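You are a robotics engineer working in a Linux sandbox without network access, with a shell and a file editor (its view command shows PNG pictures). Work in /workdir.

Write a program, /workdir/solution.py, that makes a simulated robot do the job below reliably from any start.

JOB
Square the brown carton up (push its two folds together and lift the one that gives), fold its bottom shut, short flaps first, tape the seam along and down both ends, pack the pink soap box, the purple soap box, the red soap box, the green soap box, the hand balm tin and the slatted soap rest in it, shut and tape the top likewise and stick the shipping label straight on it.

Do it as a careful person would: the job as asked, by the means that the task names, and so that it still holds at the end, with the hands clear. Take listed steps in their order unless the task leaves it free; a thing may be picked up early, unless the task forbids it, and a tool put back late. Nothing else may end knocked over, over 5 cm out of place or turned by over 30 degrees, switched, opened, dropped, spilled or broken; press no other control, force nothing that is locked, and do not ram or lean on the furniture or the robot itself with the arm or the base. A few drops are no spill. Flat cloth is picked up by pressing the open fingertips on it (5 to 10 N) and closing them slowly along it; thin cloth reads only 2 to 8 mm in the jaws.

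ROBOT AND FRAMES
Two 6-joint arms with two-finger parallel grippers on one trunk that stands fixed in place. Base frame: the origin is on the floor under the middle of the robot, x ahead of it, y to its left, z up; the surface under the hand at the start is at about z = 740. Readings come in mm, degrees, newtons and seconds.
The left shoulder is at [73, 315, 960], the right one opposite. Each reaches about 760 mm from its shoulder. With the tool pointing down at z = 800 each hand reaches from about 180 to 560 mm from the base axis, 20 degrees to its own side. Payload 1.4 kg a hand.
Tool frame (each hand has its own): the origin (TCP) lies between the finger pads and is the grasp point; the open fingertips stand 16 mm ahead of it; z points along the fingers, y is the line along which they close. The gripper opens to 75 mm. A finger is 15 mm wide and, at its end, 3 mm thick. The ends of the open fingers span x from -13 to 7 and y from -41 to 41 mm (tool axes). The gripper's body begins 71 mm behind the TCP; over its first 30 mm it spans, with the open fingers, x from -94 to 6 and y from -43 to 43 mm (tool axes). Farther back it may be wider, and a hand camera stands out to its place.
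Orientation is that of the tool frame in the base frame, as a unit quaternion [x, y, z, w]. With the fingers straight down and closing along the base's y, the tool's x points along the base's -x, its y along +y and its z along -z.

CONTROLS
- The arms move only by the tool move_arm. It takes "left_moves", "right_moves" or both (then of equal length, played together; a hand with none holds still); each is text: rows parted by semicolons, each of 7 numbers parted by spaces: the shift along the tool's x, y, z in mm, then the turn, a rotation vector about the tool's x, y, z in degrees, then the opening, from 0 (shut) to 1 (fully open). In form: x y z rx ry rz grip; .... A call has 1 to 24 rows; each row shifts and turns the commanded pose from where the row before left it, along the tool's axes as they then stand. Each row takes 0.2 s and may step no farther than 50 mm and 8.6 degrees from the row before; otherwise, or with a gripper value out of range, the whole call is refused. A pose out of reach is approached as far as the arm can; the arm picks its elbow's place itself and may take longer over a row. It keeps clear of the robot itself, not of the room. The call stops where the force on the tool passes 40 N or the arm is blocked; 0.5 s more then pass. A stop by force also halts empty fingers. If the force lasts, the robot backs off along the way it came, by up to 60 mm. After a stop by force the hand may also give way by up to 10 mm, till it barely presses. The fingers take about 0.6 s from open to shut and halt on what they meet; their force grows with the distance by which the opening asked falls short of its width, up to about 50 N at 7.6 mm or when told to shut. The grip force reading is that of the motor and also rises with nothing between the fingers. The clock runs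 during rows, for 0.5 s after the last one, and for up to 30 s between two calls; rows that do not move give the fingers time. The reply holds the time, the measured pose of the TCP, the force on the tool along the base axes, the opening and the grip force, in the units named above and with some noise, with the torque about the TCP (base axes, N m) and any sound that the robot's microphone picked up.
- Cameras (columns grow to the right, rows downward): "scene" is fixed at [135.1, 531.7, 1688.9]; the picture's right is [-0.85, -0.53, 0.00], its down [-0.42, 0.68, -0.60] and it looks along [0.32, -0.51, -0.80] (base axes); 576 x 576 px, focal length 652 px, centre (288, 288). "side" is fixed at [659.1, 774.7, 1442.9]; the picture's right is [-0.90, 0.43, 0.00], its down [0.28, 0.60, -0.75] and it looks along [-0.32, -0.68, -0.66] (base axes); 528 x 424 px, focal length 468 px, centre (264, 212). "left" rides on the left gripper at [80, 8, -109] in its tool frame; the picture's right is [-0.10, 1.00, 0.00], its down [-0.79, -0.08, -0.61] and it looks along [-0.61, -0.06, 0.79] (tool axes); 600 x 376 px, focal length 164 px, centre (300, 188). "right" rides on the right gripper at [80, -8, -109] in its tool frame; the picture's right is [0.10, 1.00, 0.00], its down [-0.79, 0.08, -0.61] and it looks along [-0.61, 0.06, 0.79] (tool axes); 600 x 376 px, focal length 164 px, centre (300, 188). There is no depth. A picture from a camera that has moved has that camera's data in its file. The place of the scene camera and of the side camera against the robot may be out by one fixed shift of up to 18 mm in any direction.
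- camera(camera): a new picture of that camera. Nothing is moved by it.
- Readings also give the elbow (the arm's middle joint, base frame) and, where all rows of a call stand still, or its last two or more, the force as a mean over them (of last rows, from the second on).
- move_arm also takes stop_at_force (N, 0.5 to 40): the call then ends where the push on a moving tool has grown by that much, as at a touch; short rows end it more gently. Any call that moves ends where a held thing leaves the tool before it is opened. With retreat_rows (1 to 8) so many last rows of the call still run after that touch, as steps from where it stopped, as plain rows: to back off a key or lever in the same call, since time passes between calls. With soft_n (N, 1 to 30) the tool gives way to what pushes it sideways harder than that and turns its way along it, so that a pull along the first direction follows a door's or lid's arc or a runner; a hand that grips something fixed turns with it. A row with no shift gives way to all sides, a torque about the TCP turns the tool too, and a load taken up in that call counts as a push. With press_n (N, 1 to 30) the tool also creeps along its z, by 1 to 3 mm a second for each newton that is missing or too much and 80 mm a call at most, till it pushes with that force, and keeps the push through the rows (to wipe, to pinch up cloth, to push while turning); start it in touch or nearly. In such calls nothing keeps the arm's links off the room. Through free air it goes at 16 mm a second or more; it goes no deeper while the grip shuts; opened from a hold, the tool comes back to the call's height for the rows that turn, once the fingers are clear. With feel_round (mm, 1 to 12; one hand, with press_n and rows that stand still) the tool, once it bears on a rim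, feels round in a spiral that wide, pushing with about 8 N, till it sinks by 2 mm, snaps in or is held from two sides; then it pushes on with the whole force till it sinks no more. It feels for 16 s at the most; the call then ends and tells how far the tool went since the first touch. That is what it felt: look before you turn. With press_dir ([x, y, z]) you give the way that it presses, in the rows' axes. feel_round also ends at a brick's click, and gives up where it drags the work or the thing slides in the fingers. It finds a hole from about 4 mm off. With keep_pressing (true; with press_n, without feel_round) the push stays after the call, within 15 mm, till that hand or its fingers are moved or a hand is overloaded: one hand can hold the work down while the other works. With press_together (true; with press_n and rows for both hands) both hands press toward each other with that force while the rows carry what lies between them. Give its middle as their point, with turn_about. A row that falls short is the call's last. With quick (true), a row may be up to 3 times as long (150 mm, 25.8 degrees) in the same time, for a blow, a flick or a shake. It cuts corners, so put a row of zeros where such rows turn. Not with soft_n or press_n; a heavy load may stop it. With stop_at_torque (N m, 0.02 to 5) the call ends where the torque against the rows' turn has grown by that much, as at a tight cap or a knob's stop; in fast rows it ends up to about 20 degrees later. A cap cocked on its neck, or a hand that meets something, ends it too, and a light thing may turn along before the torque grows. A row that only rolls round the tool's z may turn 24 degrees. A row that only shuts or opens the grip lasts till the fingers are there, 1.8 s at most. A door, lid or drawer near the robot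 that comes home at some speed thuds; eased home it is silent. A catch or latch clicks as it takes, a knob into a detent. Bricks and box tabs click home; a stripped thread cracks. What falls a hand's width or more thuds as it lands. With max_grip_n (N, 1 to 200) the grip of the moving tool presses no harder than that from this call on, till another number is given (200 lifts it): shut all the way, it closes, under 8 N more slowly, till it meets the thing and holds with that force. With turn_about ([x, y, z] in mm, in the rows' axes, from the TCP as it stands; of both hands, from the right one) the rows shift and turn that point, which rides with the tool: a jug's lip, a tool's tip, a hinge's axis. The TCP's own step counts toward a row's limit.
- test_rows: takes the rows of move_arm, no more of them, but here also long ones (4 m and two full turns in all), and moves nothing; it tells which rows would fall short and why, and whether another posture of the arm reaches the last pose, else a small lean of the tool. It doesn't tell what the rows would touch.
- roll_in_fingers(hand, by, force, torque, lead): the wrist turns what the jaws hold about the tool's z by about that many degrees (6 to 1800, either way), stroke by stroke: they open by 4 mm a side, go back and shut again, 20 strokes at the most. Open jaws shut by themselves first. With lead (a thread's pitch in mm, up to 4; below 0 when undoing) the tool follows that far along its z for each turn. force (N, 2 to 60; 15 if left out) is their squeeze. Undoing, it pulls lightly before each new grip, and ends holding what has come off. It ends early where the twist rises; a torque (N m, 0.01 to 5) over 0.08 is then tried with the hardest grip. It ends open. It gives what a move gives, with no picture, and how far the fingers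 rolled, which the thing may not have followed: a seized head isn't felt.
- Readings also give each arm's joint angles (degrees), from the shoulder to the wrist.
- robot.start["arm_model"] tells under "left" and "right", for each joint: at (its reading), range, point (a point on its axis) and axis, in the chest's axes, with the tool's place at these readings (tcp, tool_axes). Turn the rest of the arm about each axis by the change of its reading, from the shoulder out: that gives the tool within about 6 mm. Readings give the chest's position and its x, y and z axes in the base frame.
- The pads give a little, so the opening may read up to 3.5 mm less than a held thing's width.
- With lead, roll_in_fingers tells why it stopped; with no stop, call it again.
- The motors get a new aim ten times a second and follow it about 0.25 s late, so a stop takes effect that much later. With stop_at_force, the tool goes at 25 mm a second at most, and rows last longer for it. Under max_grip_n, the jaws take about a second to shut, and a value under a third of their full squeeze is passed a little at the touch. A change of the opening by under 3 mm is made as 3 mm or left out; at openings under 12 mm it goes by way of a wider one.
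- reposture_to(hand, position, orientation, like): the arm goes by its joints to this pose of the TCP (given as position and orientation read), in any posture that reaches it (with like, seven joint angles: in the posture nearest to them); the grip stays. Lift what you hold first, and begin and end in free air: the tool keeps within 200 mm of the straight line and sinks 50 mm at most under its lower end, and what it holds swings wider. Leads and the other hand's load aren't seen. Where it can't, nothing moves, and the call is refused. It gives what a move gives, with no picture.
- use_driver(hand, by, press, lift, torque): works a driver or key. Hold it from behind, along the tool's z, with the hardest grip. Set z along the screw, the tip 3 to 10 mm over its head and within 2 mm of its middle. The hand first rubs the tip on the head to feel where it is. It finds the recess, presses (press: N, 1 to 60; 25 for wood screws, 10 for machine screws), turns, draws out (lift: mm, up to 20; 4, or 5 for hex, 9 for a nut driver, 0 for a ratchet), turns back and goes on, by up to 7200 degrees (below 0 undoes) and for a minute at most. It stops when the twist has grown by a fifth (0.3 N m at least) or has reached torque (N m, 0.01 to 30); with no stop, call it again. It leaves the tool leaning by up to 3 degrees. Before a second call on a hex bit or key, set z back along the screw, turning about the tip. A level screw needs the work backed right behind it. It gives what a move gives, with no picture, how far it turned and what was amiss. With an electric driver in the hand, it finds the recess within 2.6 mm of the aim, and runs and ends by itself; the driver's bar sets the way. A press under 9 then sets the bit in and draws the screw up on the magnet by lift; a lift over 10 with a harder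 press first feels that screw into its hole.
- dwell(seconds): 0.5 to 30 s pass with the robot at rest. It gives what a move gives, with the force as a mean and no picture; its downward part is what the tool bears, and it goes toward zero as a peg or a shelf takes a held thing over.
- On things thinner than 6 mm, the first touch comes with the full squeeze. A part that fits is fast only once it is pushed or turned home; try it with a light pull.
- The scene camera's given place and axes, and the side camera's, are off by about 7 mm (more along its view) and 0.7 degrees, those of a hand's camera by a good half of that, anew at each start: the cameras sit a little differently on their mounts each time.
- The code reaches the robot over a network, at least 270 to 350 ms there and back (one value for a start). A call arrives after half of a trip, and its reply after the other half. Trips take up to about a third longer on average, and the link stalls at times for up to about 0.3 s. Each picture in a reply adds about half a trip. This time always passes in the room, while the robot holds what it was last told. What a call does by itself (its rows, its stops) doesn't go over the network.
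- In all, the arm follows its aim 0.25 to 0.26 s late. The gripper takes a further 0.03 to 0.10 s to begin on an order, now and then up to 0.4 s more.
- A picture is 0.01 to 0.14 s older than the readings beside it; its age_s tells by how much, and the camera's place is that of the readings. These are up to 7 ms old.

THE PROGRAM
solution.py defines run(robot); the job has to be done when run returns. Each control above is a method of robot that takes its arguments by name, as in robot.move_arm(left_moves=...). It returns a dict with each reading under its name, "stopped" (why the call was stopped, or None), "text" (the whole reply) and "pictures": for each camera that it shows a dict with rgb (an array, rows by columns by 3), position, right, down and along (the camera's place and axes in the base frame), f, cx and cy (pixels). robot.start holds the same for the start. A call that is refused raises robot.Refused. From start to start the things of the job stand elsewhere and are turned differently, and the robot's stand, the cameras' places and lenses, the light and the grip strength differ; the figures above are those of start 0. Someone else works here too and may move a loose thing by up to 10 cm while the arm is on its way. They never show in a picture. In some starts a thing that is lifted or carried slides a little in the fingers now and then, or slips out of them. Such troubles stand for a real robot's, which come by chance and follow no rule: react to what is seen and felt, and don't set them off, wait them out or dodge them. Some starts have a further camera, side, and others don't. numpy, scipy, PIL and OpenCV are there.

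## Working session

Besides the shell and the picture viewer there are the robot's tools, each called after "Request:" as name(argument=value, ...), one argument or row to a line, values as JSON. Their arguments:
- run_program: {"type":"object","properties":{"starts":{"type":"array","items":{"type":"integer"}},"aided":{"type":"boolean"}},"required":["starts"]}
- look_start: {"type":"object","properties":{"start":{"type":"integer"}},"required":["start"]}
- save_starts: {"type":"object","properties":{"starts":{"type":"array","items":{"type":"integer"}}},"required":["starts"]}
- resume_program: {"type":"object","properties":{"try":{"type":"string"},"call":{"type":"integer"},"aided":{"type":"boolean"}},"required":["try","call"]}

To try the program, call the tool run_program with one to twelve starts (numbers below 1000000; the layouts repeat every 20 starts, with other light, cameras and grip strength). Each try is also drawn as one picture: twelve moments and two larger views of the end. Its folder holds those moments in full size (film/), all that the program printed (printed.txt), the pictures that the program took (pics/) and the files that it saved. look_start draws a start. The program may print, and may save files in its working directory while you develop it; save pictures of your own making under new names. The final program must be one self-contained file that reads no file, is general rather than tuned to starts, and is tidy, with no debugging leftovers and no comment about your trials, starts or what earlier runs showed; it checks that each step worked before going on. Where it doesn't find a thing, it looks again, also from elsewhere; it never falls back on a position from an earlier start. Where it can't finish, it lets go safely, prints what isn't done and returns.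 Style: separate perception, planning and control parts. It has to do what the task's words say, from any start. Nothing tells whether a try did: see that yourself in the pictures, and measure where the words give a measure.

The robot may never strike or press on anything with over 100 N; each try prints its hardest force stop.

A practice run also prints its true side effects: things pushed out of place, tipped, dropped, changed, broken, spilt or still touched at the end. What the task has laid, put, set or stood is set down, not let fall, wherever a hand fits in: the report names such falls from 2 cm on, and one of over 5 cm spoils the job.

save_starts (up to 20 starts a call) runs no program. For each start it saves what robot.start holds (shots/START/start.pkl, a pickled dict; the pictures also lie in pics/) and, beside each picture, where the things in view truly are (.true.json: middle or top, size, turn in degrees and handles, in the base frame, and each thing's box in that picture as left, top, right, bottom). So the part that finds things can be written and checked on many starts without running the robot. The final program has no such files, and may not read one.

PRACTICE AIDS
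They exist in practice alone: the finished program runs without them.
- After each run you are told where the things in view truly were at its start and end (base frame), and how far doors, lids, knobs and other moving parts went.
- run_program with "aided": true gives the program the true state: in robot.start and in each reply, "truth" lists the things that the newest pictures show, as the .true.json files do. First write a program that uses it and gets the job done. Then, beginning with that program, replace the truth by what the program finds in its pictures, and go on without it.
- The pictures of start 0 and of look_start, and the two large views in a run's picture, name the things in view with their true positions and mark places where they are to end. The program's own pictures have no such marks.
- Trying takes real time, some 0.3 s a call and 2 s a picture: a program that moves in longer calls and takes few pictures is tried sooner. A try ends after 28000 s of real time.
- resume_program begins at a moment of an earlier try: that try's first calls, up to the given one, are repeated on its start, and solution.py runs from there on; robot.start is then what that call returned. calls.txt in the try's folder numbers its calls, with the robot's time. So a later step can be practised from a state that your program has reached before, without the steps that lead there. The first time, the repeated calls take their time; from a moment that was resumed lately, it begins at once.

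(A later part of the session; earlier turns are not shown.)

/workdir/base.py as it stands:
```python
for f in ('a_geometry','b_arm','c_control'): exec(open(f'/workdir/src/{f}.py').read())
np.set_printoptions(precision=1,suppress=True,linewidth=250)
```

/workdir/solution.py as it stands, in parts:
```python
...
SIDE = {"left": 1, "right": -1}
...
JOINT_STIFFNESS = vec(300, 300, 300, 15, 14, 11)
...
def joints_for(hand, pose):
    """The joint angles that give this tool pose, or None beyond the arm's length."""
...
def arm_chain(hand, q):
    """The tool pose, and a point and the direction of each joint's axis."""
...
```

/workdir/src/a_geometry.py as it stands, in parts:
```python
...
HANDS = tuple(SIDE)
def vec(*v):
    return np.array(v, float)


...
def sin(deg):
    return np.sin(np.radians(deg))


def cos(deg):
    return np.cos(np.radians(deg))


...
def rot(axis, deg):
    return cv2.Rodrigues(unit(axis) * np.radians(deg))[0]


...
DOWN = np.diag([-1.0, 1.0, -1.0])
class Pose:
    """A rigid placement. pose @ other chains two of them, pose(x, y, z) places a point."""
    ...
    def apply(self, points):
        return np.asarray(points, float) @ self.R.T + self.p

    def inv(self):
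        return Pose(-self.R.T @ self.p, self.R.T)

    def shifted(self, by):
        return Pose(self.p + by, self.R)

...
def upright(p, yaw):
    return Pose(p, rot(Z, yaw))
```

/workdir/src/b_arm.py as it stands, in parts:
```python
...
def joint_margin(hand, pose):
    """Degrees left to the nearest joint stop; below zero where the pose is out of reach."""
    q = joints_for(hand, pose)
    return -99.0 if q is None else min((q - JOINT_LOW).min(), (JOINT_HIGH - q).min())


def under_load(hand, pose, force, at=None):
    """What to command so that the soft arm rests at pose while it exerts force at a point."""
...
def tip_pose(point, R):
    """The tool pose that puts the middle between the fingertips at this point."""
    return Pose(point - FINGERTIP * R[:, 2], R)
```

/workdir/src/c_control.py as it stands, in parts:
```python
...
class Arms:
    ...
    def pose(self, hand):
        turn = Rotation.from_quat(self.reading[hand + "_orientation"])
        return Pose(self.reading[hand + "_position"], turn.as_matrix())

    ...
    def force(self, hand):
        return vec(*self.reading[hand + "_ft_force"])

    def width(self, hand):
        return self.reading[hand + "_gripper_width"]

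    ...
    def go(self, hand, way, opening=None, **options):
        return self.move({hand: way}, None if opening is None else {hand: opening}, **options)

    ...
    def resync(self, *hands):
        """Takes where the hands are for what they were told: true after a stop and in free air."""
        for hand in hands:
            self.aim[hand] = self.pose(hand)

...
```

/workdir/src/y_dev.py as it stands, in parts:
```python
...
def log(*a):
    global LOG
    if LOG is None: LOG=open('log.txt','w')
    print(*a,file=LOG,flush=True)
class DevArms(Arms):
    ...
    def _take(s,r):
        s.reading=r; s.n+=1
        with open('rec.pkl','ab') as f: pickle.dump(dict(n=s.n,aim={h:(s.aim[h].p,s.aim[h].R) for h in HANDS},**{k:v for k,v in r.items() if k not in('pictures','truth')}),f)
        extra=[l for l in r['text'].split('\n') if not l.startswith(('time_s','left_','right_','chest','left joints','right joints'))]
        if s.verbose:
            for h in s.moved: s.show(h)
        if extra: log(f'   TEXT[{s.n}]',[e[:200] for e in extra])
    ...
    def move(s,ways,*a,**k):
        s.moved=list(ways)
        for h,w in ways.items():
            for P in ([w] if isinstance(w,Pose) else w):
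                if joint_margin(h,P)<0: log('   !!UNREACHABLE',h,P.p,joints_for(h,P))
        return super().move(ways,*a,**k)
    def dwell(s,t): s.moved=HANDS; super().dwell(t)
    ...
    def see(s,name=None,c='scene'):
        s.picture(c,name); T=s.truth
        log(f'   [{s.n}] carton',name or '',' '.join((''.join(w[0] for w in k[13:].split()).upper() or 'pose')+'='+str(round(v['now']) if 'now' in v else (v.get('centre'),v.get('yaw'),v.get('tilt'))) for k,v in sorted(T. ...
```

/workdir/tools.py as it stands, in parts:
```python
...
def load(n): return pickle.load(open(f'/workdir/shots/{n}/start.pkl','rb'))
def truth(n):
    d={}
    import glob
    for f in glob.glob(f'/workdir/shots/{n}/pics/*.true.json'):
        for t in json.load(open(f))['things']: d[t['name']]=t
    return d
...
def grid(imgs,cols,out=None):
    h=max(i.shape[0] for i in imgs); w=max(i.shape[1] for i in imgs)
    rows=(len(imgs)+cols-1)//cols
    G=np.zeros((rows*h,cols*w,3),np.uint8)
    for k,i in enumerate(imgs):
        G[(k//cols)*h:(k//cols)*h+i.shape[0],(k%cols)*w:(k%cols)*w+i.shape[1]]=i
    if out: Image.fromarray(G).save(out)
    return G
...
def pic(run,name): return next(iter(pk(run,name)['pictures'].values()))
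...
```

Request:
run_program(
  starts=[3],
  aided=true,
)

```text
start 3: the program ran to its end; ended at 69 s after 49 calls; force stops 3, the hardest at 57 N; side effects: none; picture: runs/013_start3/film.png
truly, at the start (base frame, mm): pink soap box middle [342.0, 325.0, 766.0], turned -79.0 degrees; brown carton inside top [344.0, 58.0, 823.0], turned -88.0 degrees; purple soap box middle [355.0, 236.0, 766.0], turned -81.0 degrees; red soap box middle [454.0, 340.0, 766.0], turned -83.0 degrees; green soap box middle [467.0, 251.0, 766.0], turned -85.0 degrees; hand balm tin middle [553.0, 356.0, 763.0], turned -82.0 degrees; slatted soap rest middle [581.0, 267.0, 760.0], turned 8.0 degrees; shipping label middle [521.0, -464.0, 826.0], turned -95.0 degrees; brown carton back bottom flap middle [302.0, -103.0, 751.0], turned to 0.0 degrees (shut 90.0, open 0.0); brown carton back wall middle [394.0, -100.0, 751.0], turned to 178.0 degrees (shut 90.0, open 0.0); brown carton front bottom flap middle [297.0, 57.0, 742.0], turned to 0.0 degrees (shut 90.0, open 0.0); brown carton left bottom flap middle [300.0, 87.0, 748.0], turned to 0.0 degrees (shut 90.0, open 0.0); brown carton right wall middle [395.0, -130.0, 745.0], turned to 2.0 degrees (shut 90.0, open 0.0); order board middle [460.0, 296.0, 745.0], turned -82.0 degrees; brown carton left wall middle [388.0, 90.0, 748.0], turned to 2.0 degrees (shut 90.0, open 0.0); brown carton back top flap middle [485.0, -97.0, 751.0], turned to 0.0 degrees (shut 90.0, open 0.0)
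truly, at the end (base frame, mm): pink soap box middle [342.0, 325.0, 766.0], turned -79.0 degrees; brown carton inside top [344.0, 11.0, 824.0], turned -89.0 degrees; purple soap box middle [355.0, 236.0, 766.0], turned -81.0 degrees; red soap box middle [454.0, 340.0, 766.0], turned -83.0 degrees; green soap box middle [467.0, 251.0, 766.0], turned -85.0 degrees; hand balm tin middle [553.0, 356.0, 763.0], turned -82.0 degrees; slatted soap rest middle [581.0, 267.0, 760.0], turned 8.0 degrees; shipping label middle [521.0, -464.0, 826.0], turned -95.0 degrees; order board middle [460.0, 296.0, 745.0], turned -82.0 degrees; brown carton left wall middle [388.0, 42.0, 753.0], turned to 5.2 degrees (shut 90.0, open 0.0); brown carton back wall middle [393.0, -147.0, 760.0], turned to 174.8 degrees (shut 90.0, open 0.0); brown carton right wall middle [393.0, -178.0, 749.0], turned to 5.2 degrees (shut 90.0, open 0.0); brown carton left bottom flap middle [301.0, 40.0, 753.0], turned to 0.1 degrees (shut 90.0, open 0.0); brown carton left top flap middle [476.0, 44.0, 753.0], turned to 0.1 degrees (shut 90.0, open 0.0); brown carton back top flap middle [484.0, -145.0, 760.0], turned to 0.0 degrees (shut 90.0, open 0.0); brown carton back bottom flap middle [301.0, -149.0, 760.0], turned to 0.0 degrees (shut 90.0, open 0.0)
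truly, parts that move: brown carton back bottom flap turns from 90 (shut) to 0 (open) degrees: 0 at the start, 0 to 0 on the way, 0 at the end; brown carton back wall turns from 90 (shut) to 0 (open) degrees: 178 at the start, 149.1 to 178 on the way, 174.8 at the end; brown carton front bottom flap turns from 90 (shut) to 0 (open) degrees: 0 at the start, 0 to 0 on the way, -0 at the end; brown carton left bottom flap turns from 90 (shut) to 0 (open) degrees: 0 at the start, 0 to 0.1 on the way, 0.1 at the end; brown carton right wall turns from 90 (shut) to 0 (open) degrees: 2 at the start, 2 to 13.6 on the way, 5.2 at the end; brown carton left wall turns from 90 (shut) to 0 (open) degrees: 2 at the start, 2 to 30.9 on the way, 5.2 at the end; brown carton back top flap turns from 90 (shut) to 0 (open) degrees: 0 at the start, 0 to 0 on the way, 0 at the end; brown carton right top flap turns from 90 (shut) to 0 (open) degrees: -0 at the start, -0 to -0 on the way, 0 at the end
```

```bash
cd /workdir && ./lg
```

```text
/workdir/runs/013_start3
[1] l t=2.8 p=[383. 184.5 772.6] e=[-0.7 0.4 2.1] r=[ 0.3 -0.1 -0. ] F=[0.2 0.7 0.9] w=0.0
[1] r t=2.8 p=[ 400. -223.6 771.1] e=[2.1 0.4 0.6] r=[-0.2 -0. 0.1] F=[-0.4 -0.2 1.1] w=0.0
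[2] l t=4.7 p=[383.2 184.2 756. ] e=[-0.5 0.1 10.5] r=[-0.1 0.1 0.2] F=[-0.2 -0.3 0.9] w=0.0
 TEXT[2] ["stopped in row 1 (left hand): the force on the tool changed by as much as was asked; the commanded pose now lies on the row's line, as far along as the tool got"]
[3] r t=6.6 p=[ 399.8 -223.9 755.6] e=[ 1.9 0.1 10.1] r=[-0.1 -0. 0.1] F=[ 0.3 -0.1 1.1] w=0.0
 TEXT[3] ["stopped in row 1 (right hand): the force on the tool changed by as much as was asked; the commanded pose now lies on the row's line, as far along as the tool got"]
[4] l t=7.7 p=[383.5 183.7 757.4] e=[-0.2 -0.4 -0.6] r=[0.1 0. 0.1] F=[ 0.3 0.9 -1.1] w=0.0
[4] r t=7.7 p=[ 397.7 -223.2 756.8] e=[-0.2 0.8 -0.8] r=[-0.1 0.1 0.1] F=[ 2.3 0.9 -2.2] w=0.0
 tips [array([ 1., 102., 3.]), array([ 0.6, -284.7, 1.7])] [-1.1 0.6 1.7] [ 2.5 0.1 -1.5]
 tips [array([ 0.3, 102.4, 3.3]), array([ -0.2, -277. , 8.6])] [ 1.4 -0.3 0.1] [ 1.1 -0.6 0.5]
 tips [array([ 0.8, 99.1, 4. ]), array([ -0.3, -272.8, 9. ])] [ 0.5 9.7 -0.6] [-2.2 -8.8 0.2]
 tips [array([ 0.4, 96.6, 5.4]), array([ -0.5, -269.5, 9.2])] [ 1.8 21.1 -0.6] [ -0.5 -20. 1.9]
 tips [array([ 1.3, 93.9, 5.4]), array([ -1.4, -266.6, 26. ])] [-4.3 28.7 0.5] [ -0.8 -27.5 2.4]
 tips [array([ 1.9, 93. , 5.2]), array([ -2.8, -265.4, 42.3])] [-1.6 25.7 -1.1] [ 0.9 -24.1 2.9]
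 [11] carton BBF=0 BTF=0 BW=166 FTF=0 LBF=0 LTF=0 LW=14
 tips [array([ 2.3, 95.9, 3.1]), array([ -1.4, -268.7, 54.2])] [-3.2 10.5 0.7] [ 4.2 -11.3 -0.3]
 [13] carton s20 BBF=0 BTF=0 BW=162 LBF=0 LTF=0 LW=18 RTF=0
 tips [array([ 2.1, 90.8, 2.9]), array([ -0.5, -269.8, 75.2])] [2.8 8.2 3.8] [-1. -5.2 0.1]
 [15] carton s30 BBF=0 BTF=0 BW=158 FTF=0 LBF=0 LTF=0 LW=22 RTF=0
 tips [array([-0. , 83.8, 1. ]), array([ 0.1, -264.2, 104.5])] [ 1.3 15.4 8.5] [-0.3 -5.4 0.6]
 [17] carton s45 BBF=0 BTF=0 BW=153 FTF=0 LBF=0 LTF=0 LW=27 RTF=0
 tips [array([-1.6, 80.5, -0.8]), array([ -1.1, -254.5, 130. ])] [ 1.8 26.5 25.6] [ 0.5 -3.9 -0.2]
 [19] carton s60 BW=150 FBF=0 FTF=0 LBF=0 LTF=0 LW=30 RBF=0 RTF=0
 TEXT[20] ['stops so far: 1, the hardest at 45 N', 'stopped in row 2 (left hand): the force on the tool passed its limit at 45 N (the readings are from after the stop); the commanded pose is now the measured one']
 tips [array([ 0.1, 85.9, -0.2]), array([ -1.7, -259.5, 129.4])] [2.6 2.5 6.7] [ 0.3 -3.4 0.1]
 [21] carton s75 BBF=0 BW=156 FBF=0 FTF=0 LBF=0 LTF=0 LW=24 RTF=0
 TEXT[22] ['stops so far: 2, the hardest at 48 N', 'stopped in row 7 (left hand): the force on the tool passed its limit at 48 N (the readings are from after the stop); the commanded pose is now the measured one']
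 tips [array([-0.2, 86.2, -0.2]), array([ -1.5, -250.8, 138.4])] [2.8 3. 7. ] [ 0.3 -2.8 0.5]
 [23] carton s90 BBF=0 BW=149 FBF=0 FTF=0 LBF=0 LTF=0 LW=31 RTF=0
 TEXT[24] ['stops so far: 2, the hardest at 48 N']
 [25] carton back FBF=0 FTF=0 LBF=0 LTF=0 LW=4
 TEXT[26] ['stops so far: 3, the hardest at 57 N', 'stopped in row 4 (left hand): the force on the tool passed its limit at 57 N (the readings are from after the stop); the commanded pose is now the measured one']
 TEXT[27] ['stops so far: 3, the hardest at 57 N']
 tips [array([-0.1, 86.7, 0. ]), array([ 0.3, -340. , 94.8])] [1.7 3.1 6.2] [-3.6 0.6 0.3]
 TEXT[28] ['stops so far: 3, the hardest at 57 N']
 tips [array([-0.1, 86.7, 0. ]), array([ 2.9, -301.9, 120.1])] [1.4 3.6 7.3] [-1.4 0.3 -0.3]
 [29] carton v50 BW=176 FBF=0 FTF=0 LBF=0 LTF=0 LW=4
 TEXT[30] ['stops so far: 3, the hardest at 57 N']
 tips [array([-0.1, 86.7, 0. ]), array([ 2.4, -254.4, 149.6])] [2.2 3.7 6. ] [-1.2 -0.4 -1.2]
 [31] carton v70 BW=176 FBF=0 FTF=0 LBF=0 LTF=0 LW=4 RW=4
 TEXT[32] ['stops so far: 3, the hardest at 57 N']
 tips [array([-0.1, 86.7, 0. ]), array([ 4. , -203.1, 157.6])] [1.5 1.7 5.6] [-2.9 -0.9 -1.1]
 [33] carton v90 BW=176 FBF=0 FTF=0 LBF=0 LTF=0 LW=4 RW=4
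 TEXT[34] ['stops so far: 3, the hardest at 57 N']
 tips [array([-0.1, 86.7, 0. ]), array([ 3.3, -174.7, 155.6])] [2.1 3.6 5.8] [-2.3 -0.4 0. ]
 [35] carton v100 BW=176 FBF=0 FTF=0 LBF=0 LTF=0 LW=4 RW=4
 TEXT[36] ['stops so far: 3, the hardest at 57 N']
 tips [array([-0.1, 86.7, 0. ]), array([ 2.2, -148.5, 149.1])] [1.3 3.1 5.9] [-2.4 -1.5 0.9]
 [37] carton v110 BW=176 FBF=0 FTF=0 LBF=0 LTF=0 LW=4 RW=4
 TEXT[38] ['stops so far: 3, the hardest at 57 N']
 tips [array([ -1. , 148.7, 115.9]), array([ 2.5, -147.9, 148.7])] [-2.5 0.1 1. ] [-1.6 -0.7 -0.3]
 [39] carton w BBF=0 BTF=0 BW=175 FTF=0 LW=5 RBF=0 RW=5
 TEXT[40] ['stops so far: 3, the hardest at 57 N']
 tips [array([ -0.6, 148.5, 116.6]), array([ 2.3, -126.9, 137.8])] [ 0.2 -0.1 -1.2] [-2.5 -0.8 -0.2]
 [41] carton v120 BBF=0 BTF=0 BW=175 FTF=0 LW=5 RBF=0 RW=5
 TEXT[42] ['stops so far: 3, the hardest at 57 N']
 tips [array([ -0.5, 148.6, 116.6]), array([ 2.4, -104. , 123.4])] [-0.1 0.2 -1.5] [-2.9 -1.8 0.1]
 [43] carton v130 BBF=0 BTF=0 BW=175 FBF=0 FTF=0 LW=5 RW=5
 TEXT[44] ['stops so far: 3, the hardest at 57 N']
 tips [array([ -0.5, 148.5, 116.6]), array([ 1.4, -82.7, 104.2])] [-0.3 -0.2 -1. ] [-0.8 -0.9 -0.3]
 [45] carton v140 BTF=0 BW=175 FBF=0 FTF=0 LBF=0 LTF=0 LW=5
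 TEXT[46] ['stops so far: 3, the hardest at 57 N']
 [47] carton e0 BBF=0 BTF=0 BW=175 LBF=0 LTF=0 LW=5 RW=5
 TEXT[48] ['stops so far: 3, the hardest at 57 N']
 [49] carton e1 BBF=0 BTF=0 BW=175 LBF=0 LTF=0 LW=5 RW=5
```

```bash
cd /workdir && sed -i "s/'chest','left joints'/'chest','stops so far','left joints'/" src/y_dev.py && cat > exp.py <<'E'
def run(robot):
    b=DevArms(robot)
    C=upright((388,60,740),2); Q=C.R; W=50
    off={'left':vec(0,0,16),'right':vec(0,-W/2,16)}
    def T(h,y,z,R,F=(0,0,0)): return under_load(h,Pose(C(0,y,z)-R@off[h],R),Q@vec(*F),C(0,y,z))
    L=lambda *a:T('left',*a); Rt=lambda *a:T('right',*a)
    tip=lambda h:C.inv().apply(b.pose(h).apply(off[h]))
    lean=lambda a: Q@rot(X,a)@DOWN
    Rl,Rr=lean(-15),lean(18)
    b.move({'left':[L(120,100,Rl),L(120,15,Rl)],'right':[Rt(-282,100,Rr),Rt(-282,15,Rr)]},{'left':0,'right':W})
    b.go('left',L(120,-10,Rl),stop_at_force=4); zl=tip('left')[2]
    b.go('right',Rt(-282,-10,Rr),stop_at_force=4); zr=tip('right')[2]
    def tips(): log('   tips',[tip(h)-[0,0,z] for h,z in(('left',zl),('right',zr))],b.force('left'),b.force('right'),b.width('right'))
    b.move({'left':L(120,zl+3,Rl),'right':Rt(-282,zr+5,Rr)}); b.resync(*HANDS); b.verbose=False
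    b.move({'left':L(105,zl+3,Rl),'right':Rt(-285,zr+5,Rr)}); tips()
    Rl=lean(-30); hl,hr=3,5
    b.move({'left':[L(105,zl+hl,Rl),L(101,zl+hl,Rl)],'right':[Rt(-283,zr+hr,Rr),Rt(-280,zr+hr,Rr)]}); tips()
    for F,dz in ((10,0),(20,0),(28,0),(28,15),(28,30)):
        b.move({'left':L(102-F*.25,zl+hl,Rl,[0,-F,0]),'right':Rt(-278+F*.25,zr+hr+dz,Rr,[0,F,F*dz/380])},step=8); tips(); b.see()
    y0=-115
    for phi,F in ((20,10),(30,5),(45,3),(60,3)):
        b.move({'left':L(101-F*.25,zl+hl,Rl,[0,-F,0]),'right':Rt(y0-160*cos(phi),zr+hr+160*sin(phi)-phi/5,Rr,[0,F,0])},step=10); tips()
        b.see(f's{phi}')
    F=2
    for phi,sh in ((60,0),(70,50),(80,100),(92,100)):
        b.move({'left':L(101-sh,zl+14,Rl,[0,-F,0]),'right':Rt(y0-sh-160*cos(phi),zr+hr+160*sin(phi)-14,Rr,[0,F,0 if phi<90 else -5])},step=10); tips()
        b.see(f't{phi}')
    b.go('left',[L(101-sh+50,zl+25,Rl),L(101-sh+150,120,lean(-20))],step=20); tips(); b.see('w')
    V=lambda p,F=(0,0,0):Rt(y0-sh-160*cos(p),zr+hr+160*sin(p)-14,Rr,F)
    for p in (105,120,130,140):
        b.go('right',V(p,(0,0,-4)),step=10); tips(); b.see(f'v{p}')
    b.go('right',[V(p).shifted(vec(0,0,6)) for p in (130,120,110,100,90)]+[V(90).shifted(vec(0,0,60))],step=15); b.see('e0'); b.dwell(5); b.see('e1')
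E
./mk
```

```text
(no output)
```

Request:
run_program(
  starts=[3],
  aided=true,
)

```text
start 3: the program ran to its end; ended at 61 s after 46 calls; force stops 0; side effects: none; picture: runs/014_start3/film.png
truly, at the start (base frame, mm): pink soap box middle [342.0, 325.0, 766.0], turned -79.0 degrees; brown carton inside top [344.0, 58.0, 823.0], turned -88.0 degrees; purple soap box middle [355.0, 236.0, 766.0], turned -81.0 degrees; red soap box middle [454.0, 340.0, 766.0], turned -83.0 degrees; green soap box middle [467.0, 251.0, 766.0], turned -85.0 degrees; hand balm tin middle [553.0, 356.0, 763.0], turned -82.0 degrees; slatted soap rest middle [581.0, 267.0, 760.0], turned 8.0 degrees; shipping label middle [521.0, -464.0, 826.0], turned -95.0 degrees; brown carton back bottom flap middle [302.0, -103.0, 751.0], turned to 0.0 degrees (shut 90.0, open 0.0); brown carton back wall middle [394.0, -100.0, 751.0], turned to 178.0 degrees (shut 90.0, open 0.0); brown carton front bottom flap middle [297.0, 57.0, 742.0], turned to 0.0 degrees (shut 90.0, open 0.0); brown carton left bottom flap middle [300.0, 87.0, 748.0], turned to 0.0 degrees (shut 90.0, open 0.0); brown carton right wall middle [395.0, -130.0, 745.0], turned to 2.0 degrees (shut 90.0, open 0.0); order board middle [460.0, 296.0, 745.0], turned -82.0 degrees; brown carton left wall middle [388.0, 90.0, 748.0], turned to 2.0 degrees (shut 90.0, open 0.0); brown carton back top flap middle [485.0, -97.0, 751.0], turned to 0.0 degrees (shut 90.0, open 0.0)
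truly, at the end (base frame, mm): brown carton middle [389.0, -54.0, 742.0], turned -90.0 degrees; pink soap box middle [342.0, 325.0, 766.0], turned -79.0 degrees; brown carton inside top [344.0, -54.0, 823.0], turned -90.0 degrees; purple soap box middle [355.0, 236.0, 766.0], turned -81.0 degrees; red soap box middle [454.0, 340.0, 766.0], turned -83.0 degrees; green soap box middle [467.0, 251.0, 766.0], turned -85.0 degrees; hand balm tin middle [553.0, 356.0, 763.0], turned -82.0 degrees; slatted soap rest middle [581.0, 267.0, 760.0], turned 8.0 degrees; shipping label middle [521.0, -464.0, 826.0], turned -95.0 degrees; brown carton back wall middle [389.0, -61.0, 905.0], turned to 92.8 degrees (shut 90.0, open 0.0); brown carton back top flap middle [480.0, -61.0, 905.0], turned to 0.0 degrees (shut 90.0, open 0.0); brown carton back bottom flap middle [297.0, -62.0, 905.0], turned to 0.0 degrees (shut 90.0, open 0.0); brown carton right wall middle [389.0, -170.0, 824.0], turned to 87.3 degrees (shut 90.0, open 0.0); brown carton left wall middle [388.0, 54.0, 824.0], turned to 87.2 degrees (shut 90.0, open 0.0); order board middle [460.0, 296.0, 745.0], turned -82.0 degrees; brown carton right top flap middle [477.0, -169.0, 823.0], turned to -0.0 degrees (shut 90.0, open 0.0)
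truly, parts that move: brown carton back bottom flap turns from 90 (shut) to 0 (open) degrees: 0 at the start, 0 to 0 on the way, 0 at the end; brown carton back wall turns from 90 (shut) to 0 (open) degrees: 178 at the start, 45 to 178 on the way, 92.8 at the end; brown carton front bottom flap turns from 90 (shut) to 0 (open) degrees: 0 at the start, 0 to 0 on the way, 0 at the end; brown carton left bottom flap turns from 90 (shut) to 0 (open) degrees: 0 at the start, 0 to 0 on the way, 0 at the end; brown carton right wall turns from 90 (shut) to 0 (open) degrees: 2 at the start, 2 to 135 on the way, 87.3 at the end; brown carton left wall turns from 90 (shut) to 0 (open) degrees: 2 at the start, 2 to 135 on the way, 87.2 at the end; brown carton back top flap turns from 90 (shut) to 0 (open) degrees: 0 at the start, 0 to 0 on the way, 0 at the end; brown carton right top flap turns from 90 (shut) to 0 (open) degrees: -0 at the start, -0 to -0 on the way, -0 at the end
```

```bash
cd /workdir && ./lg
```

```text
/workdir/runs/014_start3
[1] l t=2.5 p=[383. 184.7 771.4] e=[-0.7 0.6 0.9] r=[-0.1 -0.2 0.1] F=[-0.1 0.8 1.1] w=0.0
[1] r t=2.5 p=[ 400.4 -203.4 778.4] e=[ 3.2 -0.4 0.5] r=[-0.3 -0.3 0. ] F=[-0.3 0. 1.3] w=49.9
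[2] l t=4.5 p=[383.1 184.5 756. ] e=[-0.6 0.4 10.5] r=[-0.3 0.1 0.2] F=[-0.4 -0.2 1.3] w=0.0
 TEXT[2] ["stopped in row 1 (left hand): the force on the tool changed by as much as was asked; the commanded pose now lies on the row's line, as far along as the tool got"]
[3] r t=6.4 p=[ 399.4 -203.6 762.9] e=[ 2.2 -0.6 10. ] r=[-0.2 -0.1 0.1] F=[-0.4 0.3 2.1] w=49.9
 TEXT[3] ["stopped in row 1 (right hand): the force on the tool changed by as much as was asked; the commanded pose now lies on the row's line, as far along as the tool got"]
[4] l t=7.4 p=[383.5 184.5 758.5] e=[-0.2 0.4 -0.5] r=[-0.3 0.1 0.2] F=[ 0.4 0.9 -1.2] w=0.0
[4] r t=7.4 p=[ 398.1 -203. 766.7] e=[ 0.9 0. -1.3] r=[-0.2 -0.2 0.2] F=[1.1 0.2 0. ] w=49.9
 tips [array([ 1.4, 105.6, 3.7]), array([ -0.9, -284.3, 6.1])] [-2.8 0.5 0.9] [-1.3 0.5 -0.3] 49.9
 tips [array([ 0.7, 102.5, 3.6]), array([ -1.3, -279.9, 6. ])] [ 0. -0.3 0.8] [-1.1 -0.7 0.7] 49.9
 tips [array([ 0.2, 96.2, 5.7]), array([ -0.4, -271.5, 7.7])] [1. 9.7 0.6] [ -1.5 -11.1 2.4] 50.8
 [8] carton BBF=0 BTF=0 BW=178 FTF=0 LBF=0 LTF=0 LW=2
 tips [array([ 0.5, 92.8, 7.4]), array([ -1.5, -268.1, 7.6])] [-1. 19.2 0.3] [ 1.8 -20.3 0.5] 51.7
 [10] carton BBF=0 BTF=0 BW=178 FTF=0 LBF=0 LTF=0 LW=2
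 tips [array([ 1.6, 90.7, 6.9]), array([ -2.1, -265.6, 8. ])] [-0.3 27.4 2.4] [ 3.3 -25.7 3.4] 52.1
 [12] carton BBF=0 BTF=0 BW=178 FTF=0 LBF=0 LTF=0 LW=2
 tips [array([ 1.5, 90.4, 6.8]), array([ -2.3, -265.5, 22.3])] [-0.6 26.3 -0.7] [ 0.2 -24.7 0.3] 52.1
 [14] carton BBF=0 BTF=0 BW=173 LBF=0 LTF=0 LW=7 RBF=0
 tips [array([ 1.5, 89.5, 6.6]), array([ -3.1, -264.4, 38.6])] [-0.7 24.3 -0.5] [ 1.3 -23.7 0.8] 51.9
 [16] carton BBF=0 BTF=0 BW=167 LBF=0 LTF=0 LW=13 RBF=0 RTF=0
 tips [array([ 2.2, 96.1, 4.1]), array([ -2.5, -262.7, 57.5])] [-0.6 7. -0.5] [ 2.3 -6.8 -0.1] 50.6
 [18] carton s20 BBF=0 BTF=0 BW=160 LBF=0 LTF=0 LW=20 RBF=0 RTF=0
 tips [array([ 1.6, 99.9, 3.2]), array([ -2. , -255.9, 79.2])] [-0.9 6. -1.7] [-0.3 -4.9 -1. ] 50.4
 [20] carton s30 BBF=0 BTF=0 BW=159 LBF=0 LTF=0 LW=21 RBF=0 RTF=0
 tips [array([ 0.8, 103.1, 0.8]), array([ -2.5, -233.1, 109.2])] [-1. 3.7 2.4] [ 1. -4.3 -0.6] 50.4
 [22] carton s45 BBF=0 BTF=0 BW=144 LBF=0 LTF=0 LW=36 RBF=0 RTF=0
 tips [array([ 0.8, 103. , 1. ]), array([ -2.3, -200.7, 133.3])] [0.3 3.4 1.2] [ 0.3 -5.1 1.8] 50.4
 [24] carton s60 BBF=0 BTF=0 BW=126 LBF=0 LTF=0 LW=54 RBF=0 RTF=0
 tips [array([ -0.1, 105.1, 9.2]), array([ -2.6, -200.7, 131.5])] [ 0.3 3.1 -1.7] [-0.3 -4.9 3.2] 50.4
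 [26] carton t60 BBF=0 BTF=0 BW=125 LBF=0 LTF=0 LW=55 RBF=0 RTF=0
 tips [array([-0.8, 62.3, 8. ]), array([ -5.2, -225.3, 142.6])] [-0.8 6.3 -0.5] [ 0.9 -4.2 3.9] 50.4
 [28] carton t70 BBF=0 BTF=0 BW=118 LBF=0 LTF=0 LW=62 RBF=0 RTF=0
 tips [array([-1.4, 14.1, 7.3]), array([ -6.6, -249.3, 152.8])] [-2.8 8.3 -1.1] [-2.2 -4.9 7.9] 50.2
 [30] carton t80 BBF=0 BTF=0 BW=109 LBF=0 LTF=0 LW=71 RBF=0 RTF=0
 tips [array([-1.4, 14. , 7.3]), array([ -6.6, -221.7, 158.4])] [-1.7 7.1 -0.4] [ 0.5 -6.8 21.2] 50.2
 [32] carton t92 BBF=0 BTF=0 BW=98 LBF=0 LTF=0 LW=82 RBF=0 RW=82
 tips [array([ -0.2, 148.7, 119.8]), array([ -6.8, -218.5, 159.3])] [ 0.4 -0.8 -0.8] [ 0.6 -6.2 22. ] 49.9
 [34] carton w BBF=0 BTF=0 BW=99 LW=81 RBF=0 RTF=0 RW=81
 tips [array([ -0. , 148.7, 119.7]), array([ -4.5, -158.5, 158.4])] [-0.2 -0.9 -0.9] [-1. 1.6 18.5] 49.3
 [36] carton v105 BBF=0 BTF=0 BW=76 LBF=0 LW=104 RBF=0 RTF=0 RW=104
 tips [array([ -0. , 148.7, 119.8]), array([ 0.6, -123. , 133. ])] [ 1. -1.1 -1. ] [-2.6 0. 3.1] 49.7
 [38] carton v120 BBF=0 BTF=0 BW=51 LBF=0 LW=129 RBF=0 RTF=0 RW=129
 tips [array([ 0.1, 148.7, 119.9]), array([ -0.1, -118.2, 114.5])] [ 1. -0.1 -0.3] [-1.3 -3.9 7.8] 49.9
 [40] carton v130 BBF=0 BTF=0 BW=45 LBF=0 LW=135 RBF=0 RTF=0 RW=135
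 tips [array([ 0.1, 148.8, 119.9]), array([ -3. , -116.1, 106.2])] [ 0.4 -0.3 -0.9] [ 2.3 -9.3 29.3] 50.4
 [42] carton v140 BBF=0 BTF=0 BW=45 LBF=0 LW=135 RBF=0 RTF=0 RW=135
 [44] carton e0 pose=([389.0, -54.0, 742.0], -90.0, 0) BBF=0 BTF=0 BW=93 LW=87 RTF=0 RW=87
 [46] carton e1 pose=([389.0, -54.0, 742.0], -90.0, 0) BBF=0 BTF=0 BW=93 LW=87 RTF=0 RW=87
```

```bash
cd /workdir
cat >> tools.py <<'E'
def proj(pic,P):
    d=np.asarray(P,float)-np.array(pic['position']); z=d@np.array(pic['along'])
    return np.stack([pic['cx']+pic['f']*(d@np.array(pic['right']))/z,pic['cy']+pic['f']*(d@np.array(pic['down']))/z],-1)
E
cat > tmp/hand.py <<'E'
exec(open('/workdir/base.py').read())
from tools import *
def box(x,y,z): 
    P=np.array([[a,b,c] for a in x for b in y for c in z],float)
    return [(P[i],P[j]) for i in range(8) for j in range(i) if bin(i^j).count('1')==1]
def hand(w,side):
    E=box((-94,6),(-43,43),(-71,-101))+box((-76,-12),(-32,32),(-101,-166))+box((65,95),(8*side-15,8*side+15),(-124,-94))
    for s in(1,-1):
        A=[vec(-13,s*w/2,16),vec(7,s*w/2,16),vec(7,s*(w/2+3),16),vec(-13,s*(w/2+3),16)]
        B=[vec(-80,s*w/2,-55),vec(7,s*w/2,-55),vec(7,s*(w/2+25),-55),vec(-80,s*(w/2+25),-55)]
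        for i in range(4): E+=[(A[i],A[i-1]),(B[i],B[i-1]),(A[i],B[i])]
    return E
ims=[]
for n,h in((4,'right'),(7,'left'),(3,'right'),(13,'right'),(17,'right'),(16,'right')):
    s=load(n); pc=s['pictures']['scene']
    P=Pose(s[h+'_position'],Rotation.from_quat(s[h+'_orientation']).as_matrix())
    c=proj(pc,P(-20,0,-110)).astype(int); im=np.pad(pc['rgb'],((150,150),(150,150),(0,0)))[c[1]:c[1]+300,c[0]:c[0]+300]
    im=cv2.resize((255*(im/255.)**.6).astype(np.uint8),None,fx=1.6,fy=1.6)
    f=lambda p:tuple(((proj(pc,p)-c+150)*1.6).astype(int).tolist())
    for a,b in hand(75,SIDE[h]): cv2.line(im,f(P.apply(a)),f(P.apply(b)),(0,255,0),1)
    _,pts,ax=arm_chain(h,joints_for(h,P))
    for p,a in zip(pts,ax): cv2.line(im,f(p-35*a),f(p+35*a),(255,0,0),1); cv2.circle(im,f(p),3,(255,0,0))
    ims.append(im)
grid(ims,3,'/workdir/tmp/a.png')
E
PYTHONPATH=. python3 tmp/hand.py
```

```text
Traceback (most recent call last):
  File "/workdir/tmp/hand.py", line 1, in <module>
    exec(open('/workdir/base.py').read())
    ~~~~^^^^^^^^^^^^^^^^^^^^^^^^^^^^^^^^^
  File "<string>", line 1, in <module>
  File "<string>", line 2, in <module>
ModuleNotFoundError: No module named 'cv2'
```

View /workdir/tmp/a.png

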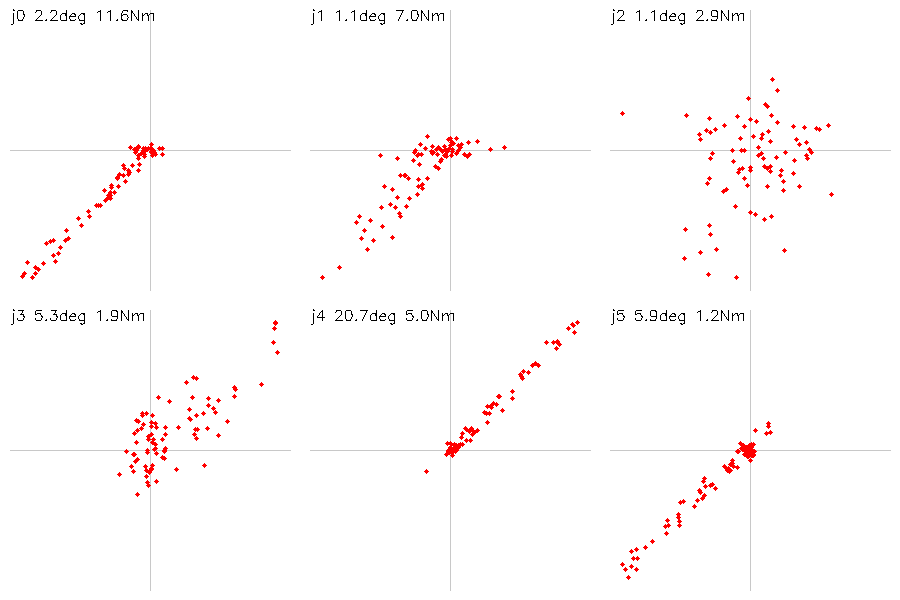

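```bash
cd /workdir && sed -i "1i import sys; sys.path.insert(0,'/workdir')" base.py && python3 tmp/hand.py && echo ok
```

```text
ok
```

View /workdir/tmp/a.png

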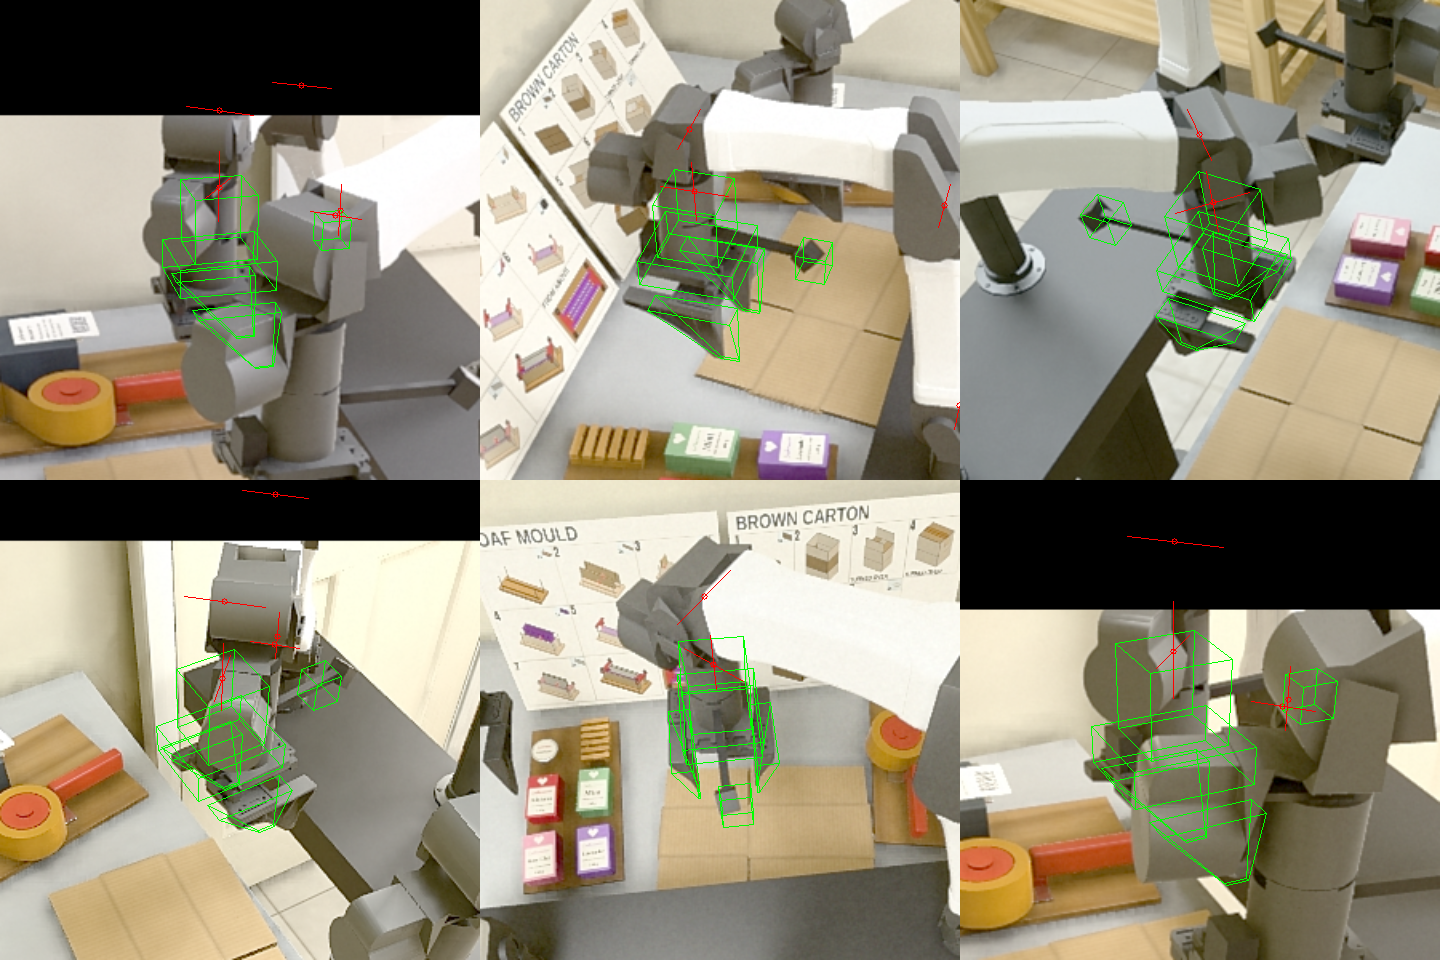

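```bash
cd /workdir && cat >> src/b_arm.py <<'E'

def hand_balls(opening):
    """Balls (x, y, z, radius) in the tool frame that cover a hand with its camera."""
    balls = [(80, 0, -109, 24), (45, 0, -109, 9), (15, 0, -109, 9), (-44, 0, -120, 33), (-44, 0, -160, 36)]
    balls += [(x, y, -86, 18) for x in (-79, -56, -32, -9) for y in (-28, 0, 28)]
    for side in (1, -1):
        for x, y, z, r in ((2, 1.5, 13, 3), (-7, 1.5, 13, 3), (1, 3, 0, 6), (-11, 3, 0, 6), (-2, 6, -20, 9),
                           (-22, 6, -20, 9), (-5, 11, -44, 13), (-32, 11, -44, 13), (-8, 12, -62, 13),
                           (-45, 12, -62, 13), (-82, 10, -64, 12)):
            balls.append((x, side * (opening / 2 + y), z, r))
    return np.array(balls, float)


def arm_balls(hand, pose, opening):
    """Balls in the base frame that cover the hand, the wrist and the forearm."""
    balls = hand_balls(opening)
    balls[:, :3] = pose.apply(balls[:, :3])
    q = joints_for(hand, pose)
    if q is None:
        return balls
    _, points, axes = arm_chain(hand, q)
    wrist = [(*(points[4] + 58 * axes[4]), 42), (*points[3], 48), (*points[2], 55)]
    fore = [(*(points[2] + (points[3] - points[2]) * part), 42) for part in (0.25, 0.5, 0.75)]
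    return np.vstack([balls, wrist, fore])


def box_gap(balls, centre, size):
    """The least distance between the balls and a box; centre is the box's pose."""
    beyond = np.abs(centre.inv().apply(balls[:, :3])) - np.asarray(size) / 2
    distance = np.linalg.norm(np.maximum(beyond, 0), axis=1) + np.minimum(beyond.max(axis=1), 0)
    return (distance - balls[:, 3]).min()


def ball_gap(a, b):
    return (np.linalg.norm(a[:, None, :3] - b[None, :, :3], axis=2) - a[:, None, 3] - b[None, :, 3]).min()

E
cat > tmp/s1.py <<'E'
exec(open('/workdir/base.py').read())
def hold(h,c,p,flip):
    s=SIDE[h]; u=vec(cos(p),0,-sin(p)); z=u*sin(c)-s*Y*cos(c); y=np.cross(Y,u)*flip
    return np.c_[np.cross(y,z),y,z]
res=[]
for cy in (0,-50):
 for cx in (350,400,450):
  for c in (15,25,35,45):
   for flip in (1,-1):
    for p0 in (0,10,20,30):
      m=99;low=999
      for h in HANDS:
        s=SIDE[h]
        for p,z,x in((p0,835,cx),(p0+30,900,cx),(p0+60,900,380),(p0+90,870,380),(p0+90,790,380)):
            P=tip_pose(vec(x,cy+s*114,z),hold(h,c,p,flip*s)); m=min(m,joint_margin(h,P))
            B=arm_balls(h,P,60); B=B[np.abs(B[:,1]-cy)+B[:,3]>190]; low=min(low,(B[:,2]-B[:,3]).min())
      res.append((round(m),cy,cx,c,flip,p0,round(low), (hold('right',c,0,-flip)[:,0]@X>0)))
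for cy in (0,-50):
  for cx in (350,400,450):
    print(*sorted([r for r in res if r[1]==cy and r[2]==cx])[::-1][:5],sep='\n'); print()
E
python3 tmp/s1.py
```

```text
(12, 0, 350, 15, 1, 30, 707, np.False_)
(8, 0, 350, 25, 1, 30, 723, np.False_)
(3, 0, 350, 35, 1, 30, 740, np.False_)
(-1, 0, 350, 45, 1, 30, 757, np.False_)
(-2, 0, 350, 15, 1, 20, 709, np.False_)

(19, 0, 400, 25, 1, 30, 723, np.False_)
(15, 0, 400, 35, 1, 30, 740, np.False_)
(13, 0, 400, 15, 1, 30, 707, np.False_)
(12, 0, 400, 45, 1, 30, 757, np.False_)
(10, 0, 400, 15, 1, 20, 709, np.False_)

(23, 0, 450, 25, 1, 30, 723, np.False_)
(22, 0, 450, 35, 1, 30, 740, np.False_)
(17, 0, 450, 45, 1, 30, 757, np.False_)
(16, 0, 450, 35, -1, 30, 771, np.True_)
(16, 0, 450, 25, -1, 30, 749, np.True_)

(-2, -50, 350, 25, 1, 30, 723, np.False_)
(-3, -50, 350, 45, 1, 30, 757, np.False_)
(-3, -50, 350, 35, 1, 30, 740, np.False_)
(-6, -50, 350, 45, -1, 30, 794, np.True_)
(-7, -50, 350, 15, 1, 30, 707, np.False_)

(9, -50, 400, 45, 1, 30, 757, np.False_)
(9, -50, 400, 35, 1, 30, 740, np.False_)
(7, -50, 400, 25, 1, 30, 723, np.False_)
(4, -50, 400, 45, -1, 30, 794, np.True_)
(4, -50, 400, 35, -1, 30, 771, np.True_)

(9, -50, 450, 45, 1, 30, 757, np.False_)
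(9, -50, 450, 35, 1, 30, 740, np.False_)
(7, -50, 450, 35, 1, 20, 744, np.False_)
(7, -50, 450, 25, 1, 30, 723, np.False_)
(6, -50, 450, 35, -1, 30, 771, np.True_)
```

```bash
cd /workdir && cat > tmp/lay.py <<'E'
exec(open('/workdir/base.py').read())
from tools import *
for n in range(20):
    T=truth(n); w=T.get('brown carton left wall'); ins=T['brown carton inside']; yaw=ins['yaw']+90
    c=vec(*ins['top'])+rot(Z,yaw)@vec(44,0,0); C=upright((c[0],c[1],740),yaw)
    def corners(t): 
        P=upright(t['centre'],t['yaw']); sx,sy,_=t['size']; return np.array([P(a*sx/2,b*sy/2,0) for a in(1,-1) for b in(1,-1)])
    G=np.vstack([corners(t) for k,t in T.items() if 'soap' in k or 'tin' in k])
    Bd=corners(T['order board']); g=T.get('red tape gun'); l=T.get('shipping label')
    I=C.inv()
    print(n,'carton',c[:2].round(),yaw,'| goods y>',G[:,1].min().round(),'x',G[:,0].min().round(),G[:,0].max().round(),'ymax',G[:,1].max().round(),'local',I.apply(G)[:,1].min().round(),'board',I.apply(Bd)[:,1].min().round(),T['order board']['yaw'],'| gun',g and (g['centre'][:2],g['yaw']),'| label',l and (l['centre'][:2],l['yaw']), w and w['now'])
E
python3 tmp/lay.py
```

```text
Traceback (most recent call last):
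  File "/workdir/tmp/lay.py", line 9, in <module>
    Bd=corners(T['order board']); g=T.get('red tape gun'); l=T.get('shipping label')
               ~^^^^^^^^^^^^^^^
KeyError: 'order board'
```

```bash
cd /workdir && sed -i "s/Bd=corners(T\['order board'\]);/ob=T.get('order board'); Bd=corners(ob) if ob else G;/; s/T\['order board'\]\['yaw'\]/ob and ob['yaw']/" tmp/lay.py && python3 tmp/lay.py
```

```text
0 carton [391.  52.] -7.0 | goods y> 210.0 x 303.0 629.0 ymax 374.0 local 147.0 board 147.0 None | gun None | label ([484.0, -468.0], -102.0) 2.0
1 carton [395.  35.] 3.0 | goods y> 200.0 x 348.0 663.0 ymax 349.0 local 153.0 board 137.0 -91.0 | gun None | label ([536.0, -460.0], -87.0) 2.0
2 carton [371.  50.] 0.0 | goods y> 196.0 x 317.0 600.0 ymax 509.0 local 146.0 board 146.0 None | gun None | label ([428.0, -465.0], -86.0) 2.0
3 carton [388.  60.] 2.0 | goods y> 203.0 x 297.0 629.0 ymax 384.0 local 146.0 board 132.0 -82.0 | gun None | label ([521.0, -464.0], -95.0) 2.0
4 carton [371. 150.] 0.0 | goods y> 289.0 x 379.0 601.0 ymax 633.0 local 139.0 board 139.0 None | gun None | label ([450.0, -354.0], -90.0) 2.0
5 carton [371. 100.] 0.0 | goods y> 249.0 x 365.0 522.0 ymax 572.0 local 149.0 board 149.0 None | gun None | label ([440.0, -424.0], -100.0) 2.0
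6 carton [315.  65.] 3.0 | goods y> 208.0 x 192.0 509.0 ymax 425.0 local 133.0 board 118.0 -105.0 | gun None | label ([429.0, -464.0], -72.0) 2.0
7 carton [292.  27.] -7.0 | goods y> 208.0 x 204.0 539.0 ymax 394.0 local 173.0 board 173.0 None | gun None | label ([429.0, -467.0], -79.0) 2.0
8 carton [393. -37.] 1.0 | goods y> 178.0 x 291.0 614.0 ymax 335.0 local 217.0 board 217.0 None | gun None | label ([544.0, -510.0], -79.0) 2.0
9 carton [362.  51.] 1.0 | goods y> 213.0 x 247.0 573.0 ymax 376.0 local 164.0 board 151.0 -86.0 | gun None | label ([478.0, -448.0], -85.0) 2.0
10 carton [405.  22.] 0.0 | goods y> 193.0 x 288.0 612.0 ymax 354.0 local 171.0 board 159.0 -87.0 | gun None | label ([542.0, -474.0], -91.0) 2.0
11 carton [447. 121.] -11.0 | goods y> 271.0 x 345.0 663.0 ymax 439.0 local 154.0 board 154.0 None | gun None | label ([589.0, -420.0], -83.0) 2.0
12 carton [399.  52.] 3.0 | goods y> 195.0 x 357.0 570.0 ymax 513.0 local 137.0 board 137.0 None | gun None | label ([470.0, -470.0], -93.0) 2.0
13 carton [399.  60.] -5.0 | goods y> 203.0 x 303.0 638.0 ymax 388.0 local 136.0 board 120.0 -81.0 | gun None | label ([509.0, -478.0], -80.0) 2.0
14 carton [302.   6.] -3.0 | goods y> 140.0 x 227.0 379.0 ymax 460.0 local 131.0 board 125.0 -178.0 | gun None | label ([373.0, -521.0], -101.0) 2.0
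15 carton [404.  63.] 1.0 | goods y> 200.0 x 435.0 621.0 ymax 535.0 local 136.0 board 136.0 None | gun None | label ([489.0, -464.0], -101.0) 2.0
16 carton [315.  25.] -3.0 | goods y> 174.0 x 212.0 528.0 ymax 392.0 local 160.0 board 145.0 -105.0 | gun None | label ([374.0, -492.0], -97.0) 2.0
17 carton [288.  27.] -6.0 | goods y> 213.0 x 220.0 541.0 ymax 368.0 local 178.0 board 164.0 -88.0 | gun None | label ([399.0, -460.0], -100.0) 2.0
18 carton [390.  17.] 1.0 | goods y> 242.0 x 341.0 658.0 ymax 417.0 local 221.0 board 221.0 None | gun None | label ([503.0, -480.0], -82.0) 2.0
19 carton [389.  20.] 8.0 | goods y> 195.0 x 326.0 658.0 ymax 375.0 local 177.0 board 177.0 None | gun None | label ([496.0, -463.0], -95.0) 2.0
```

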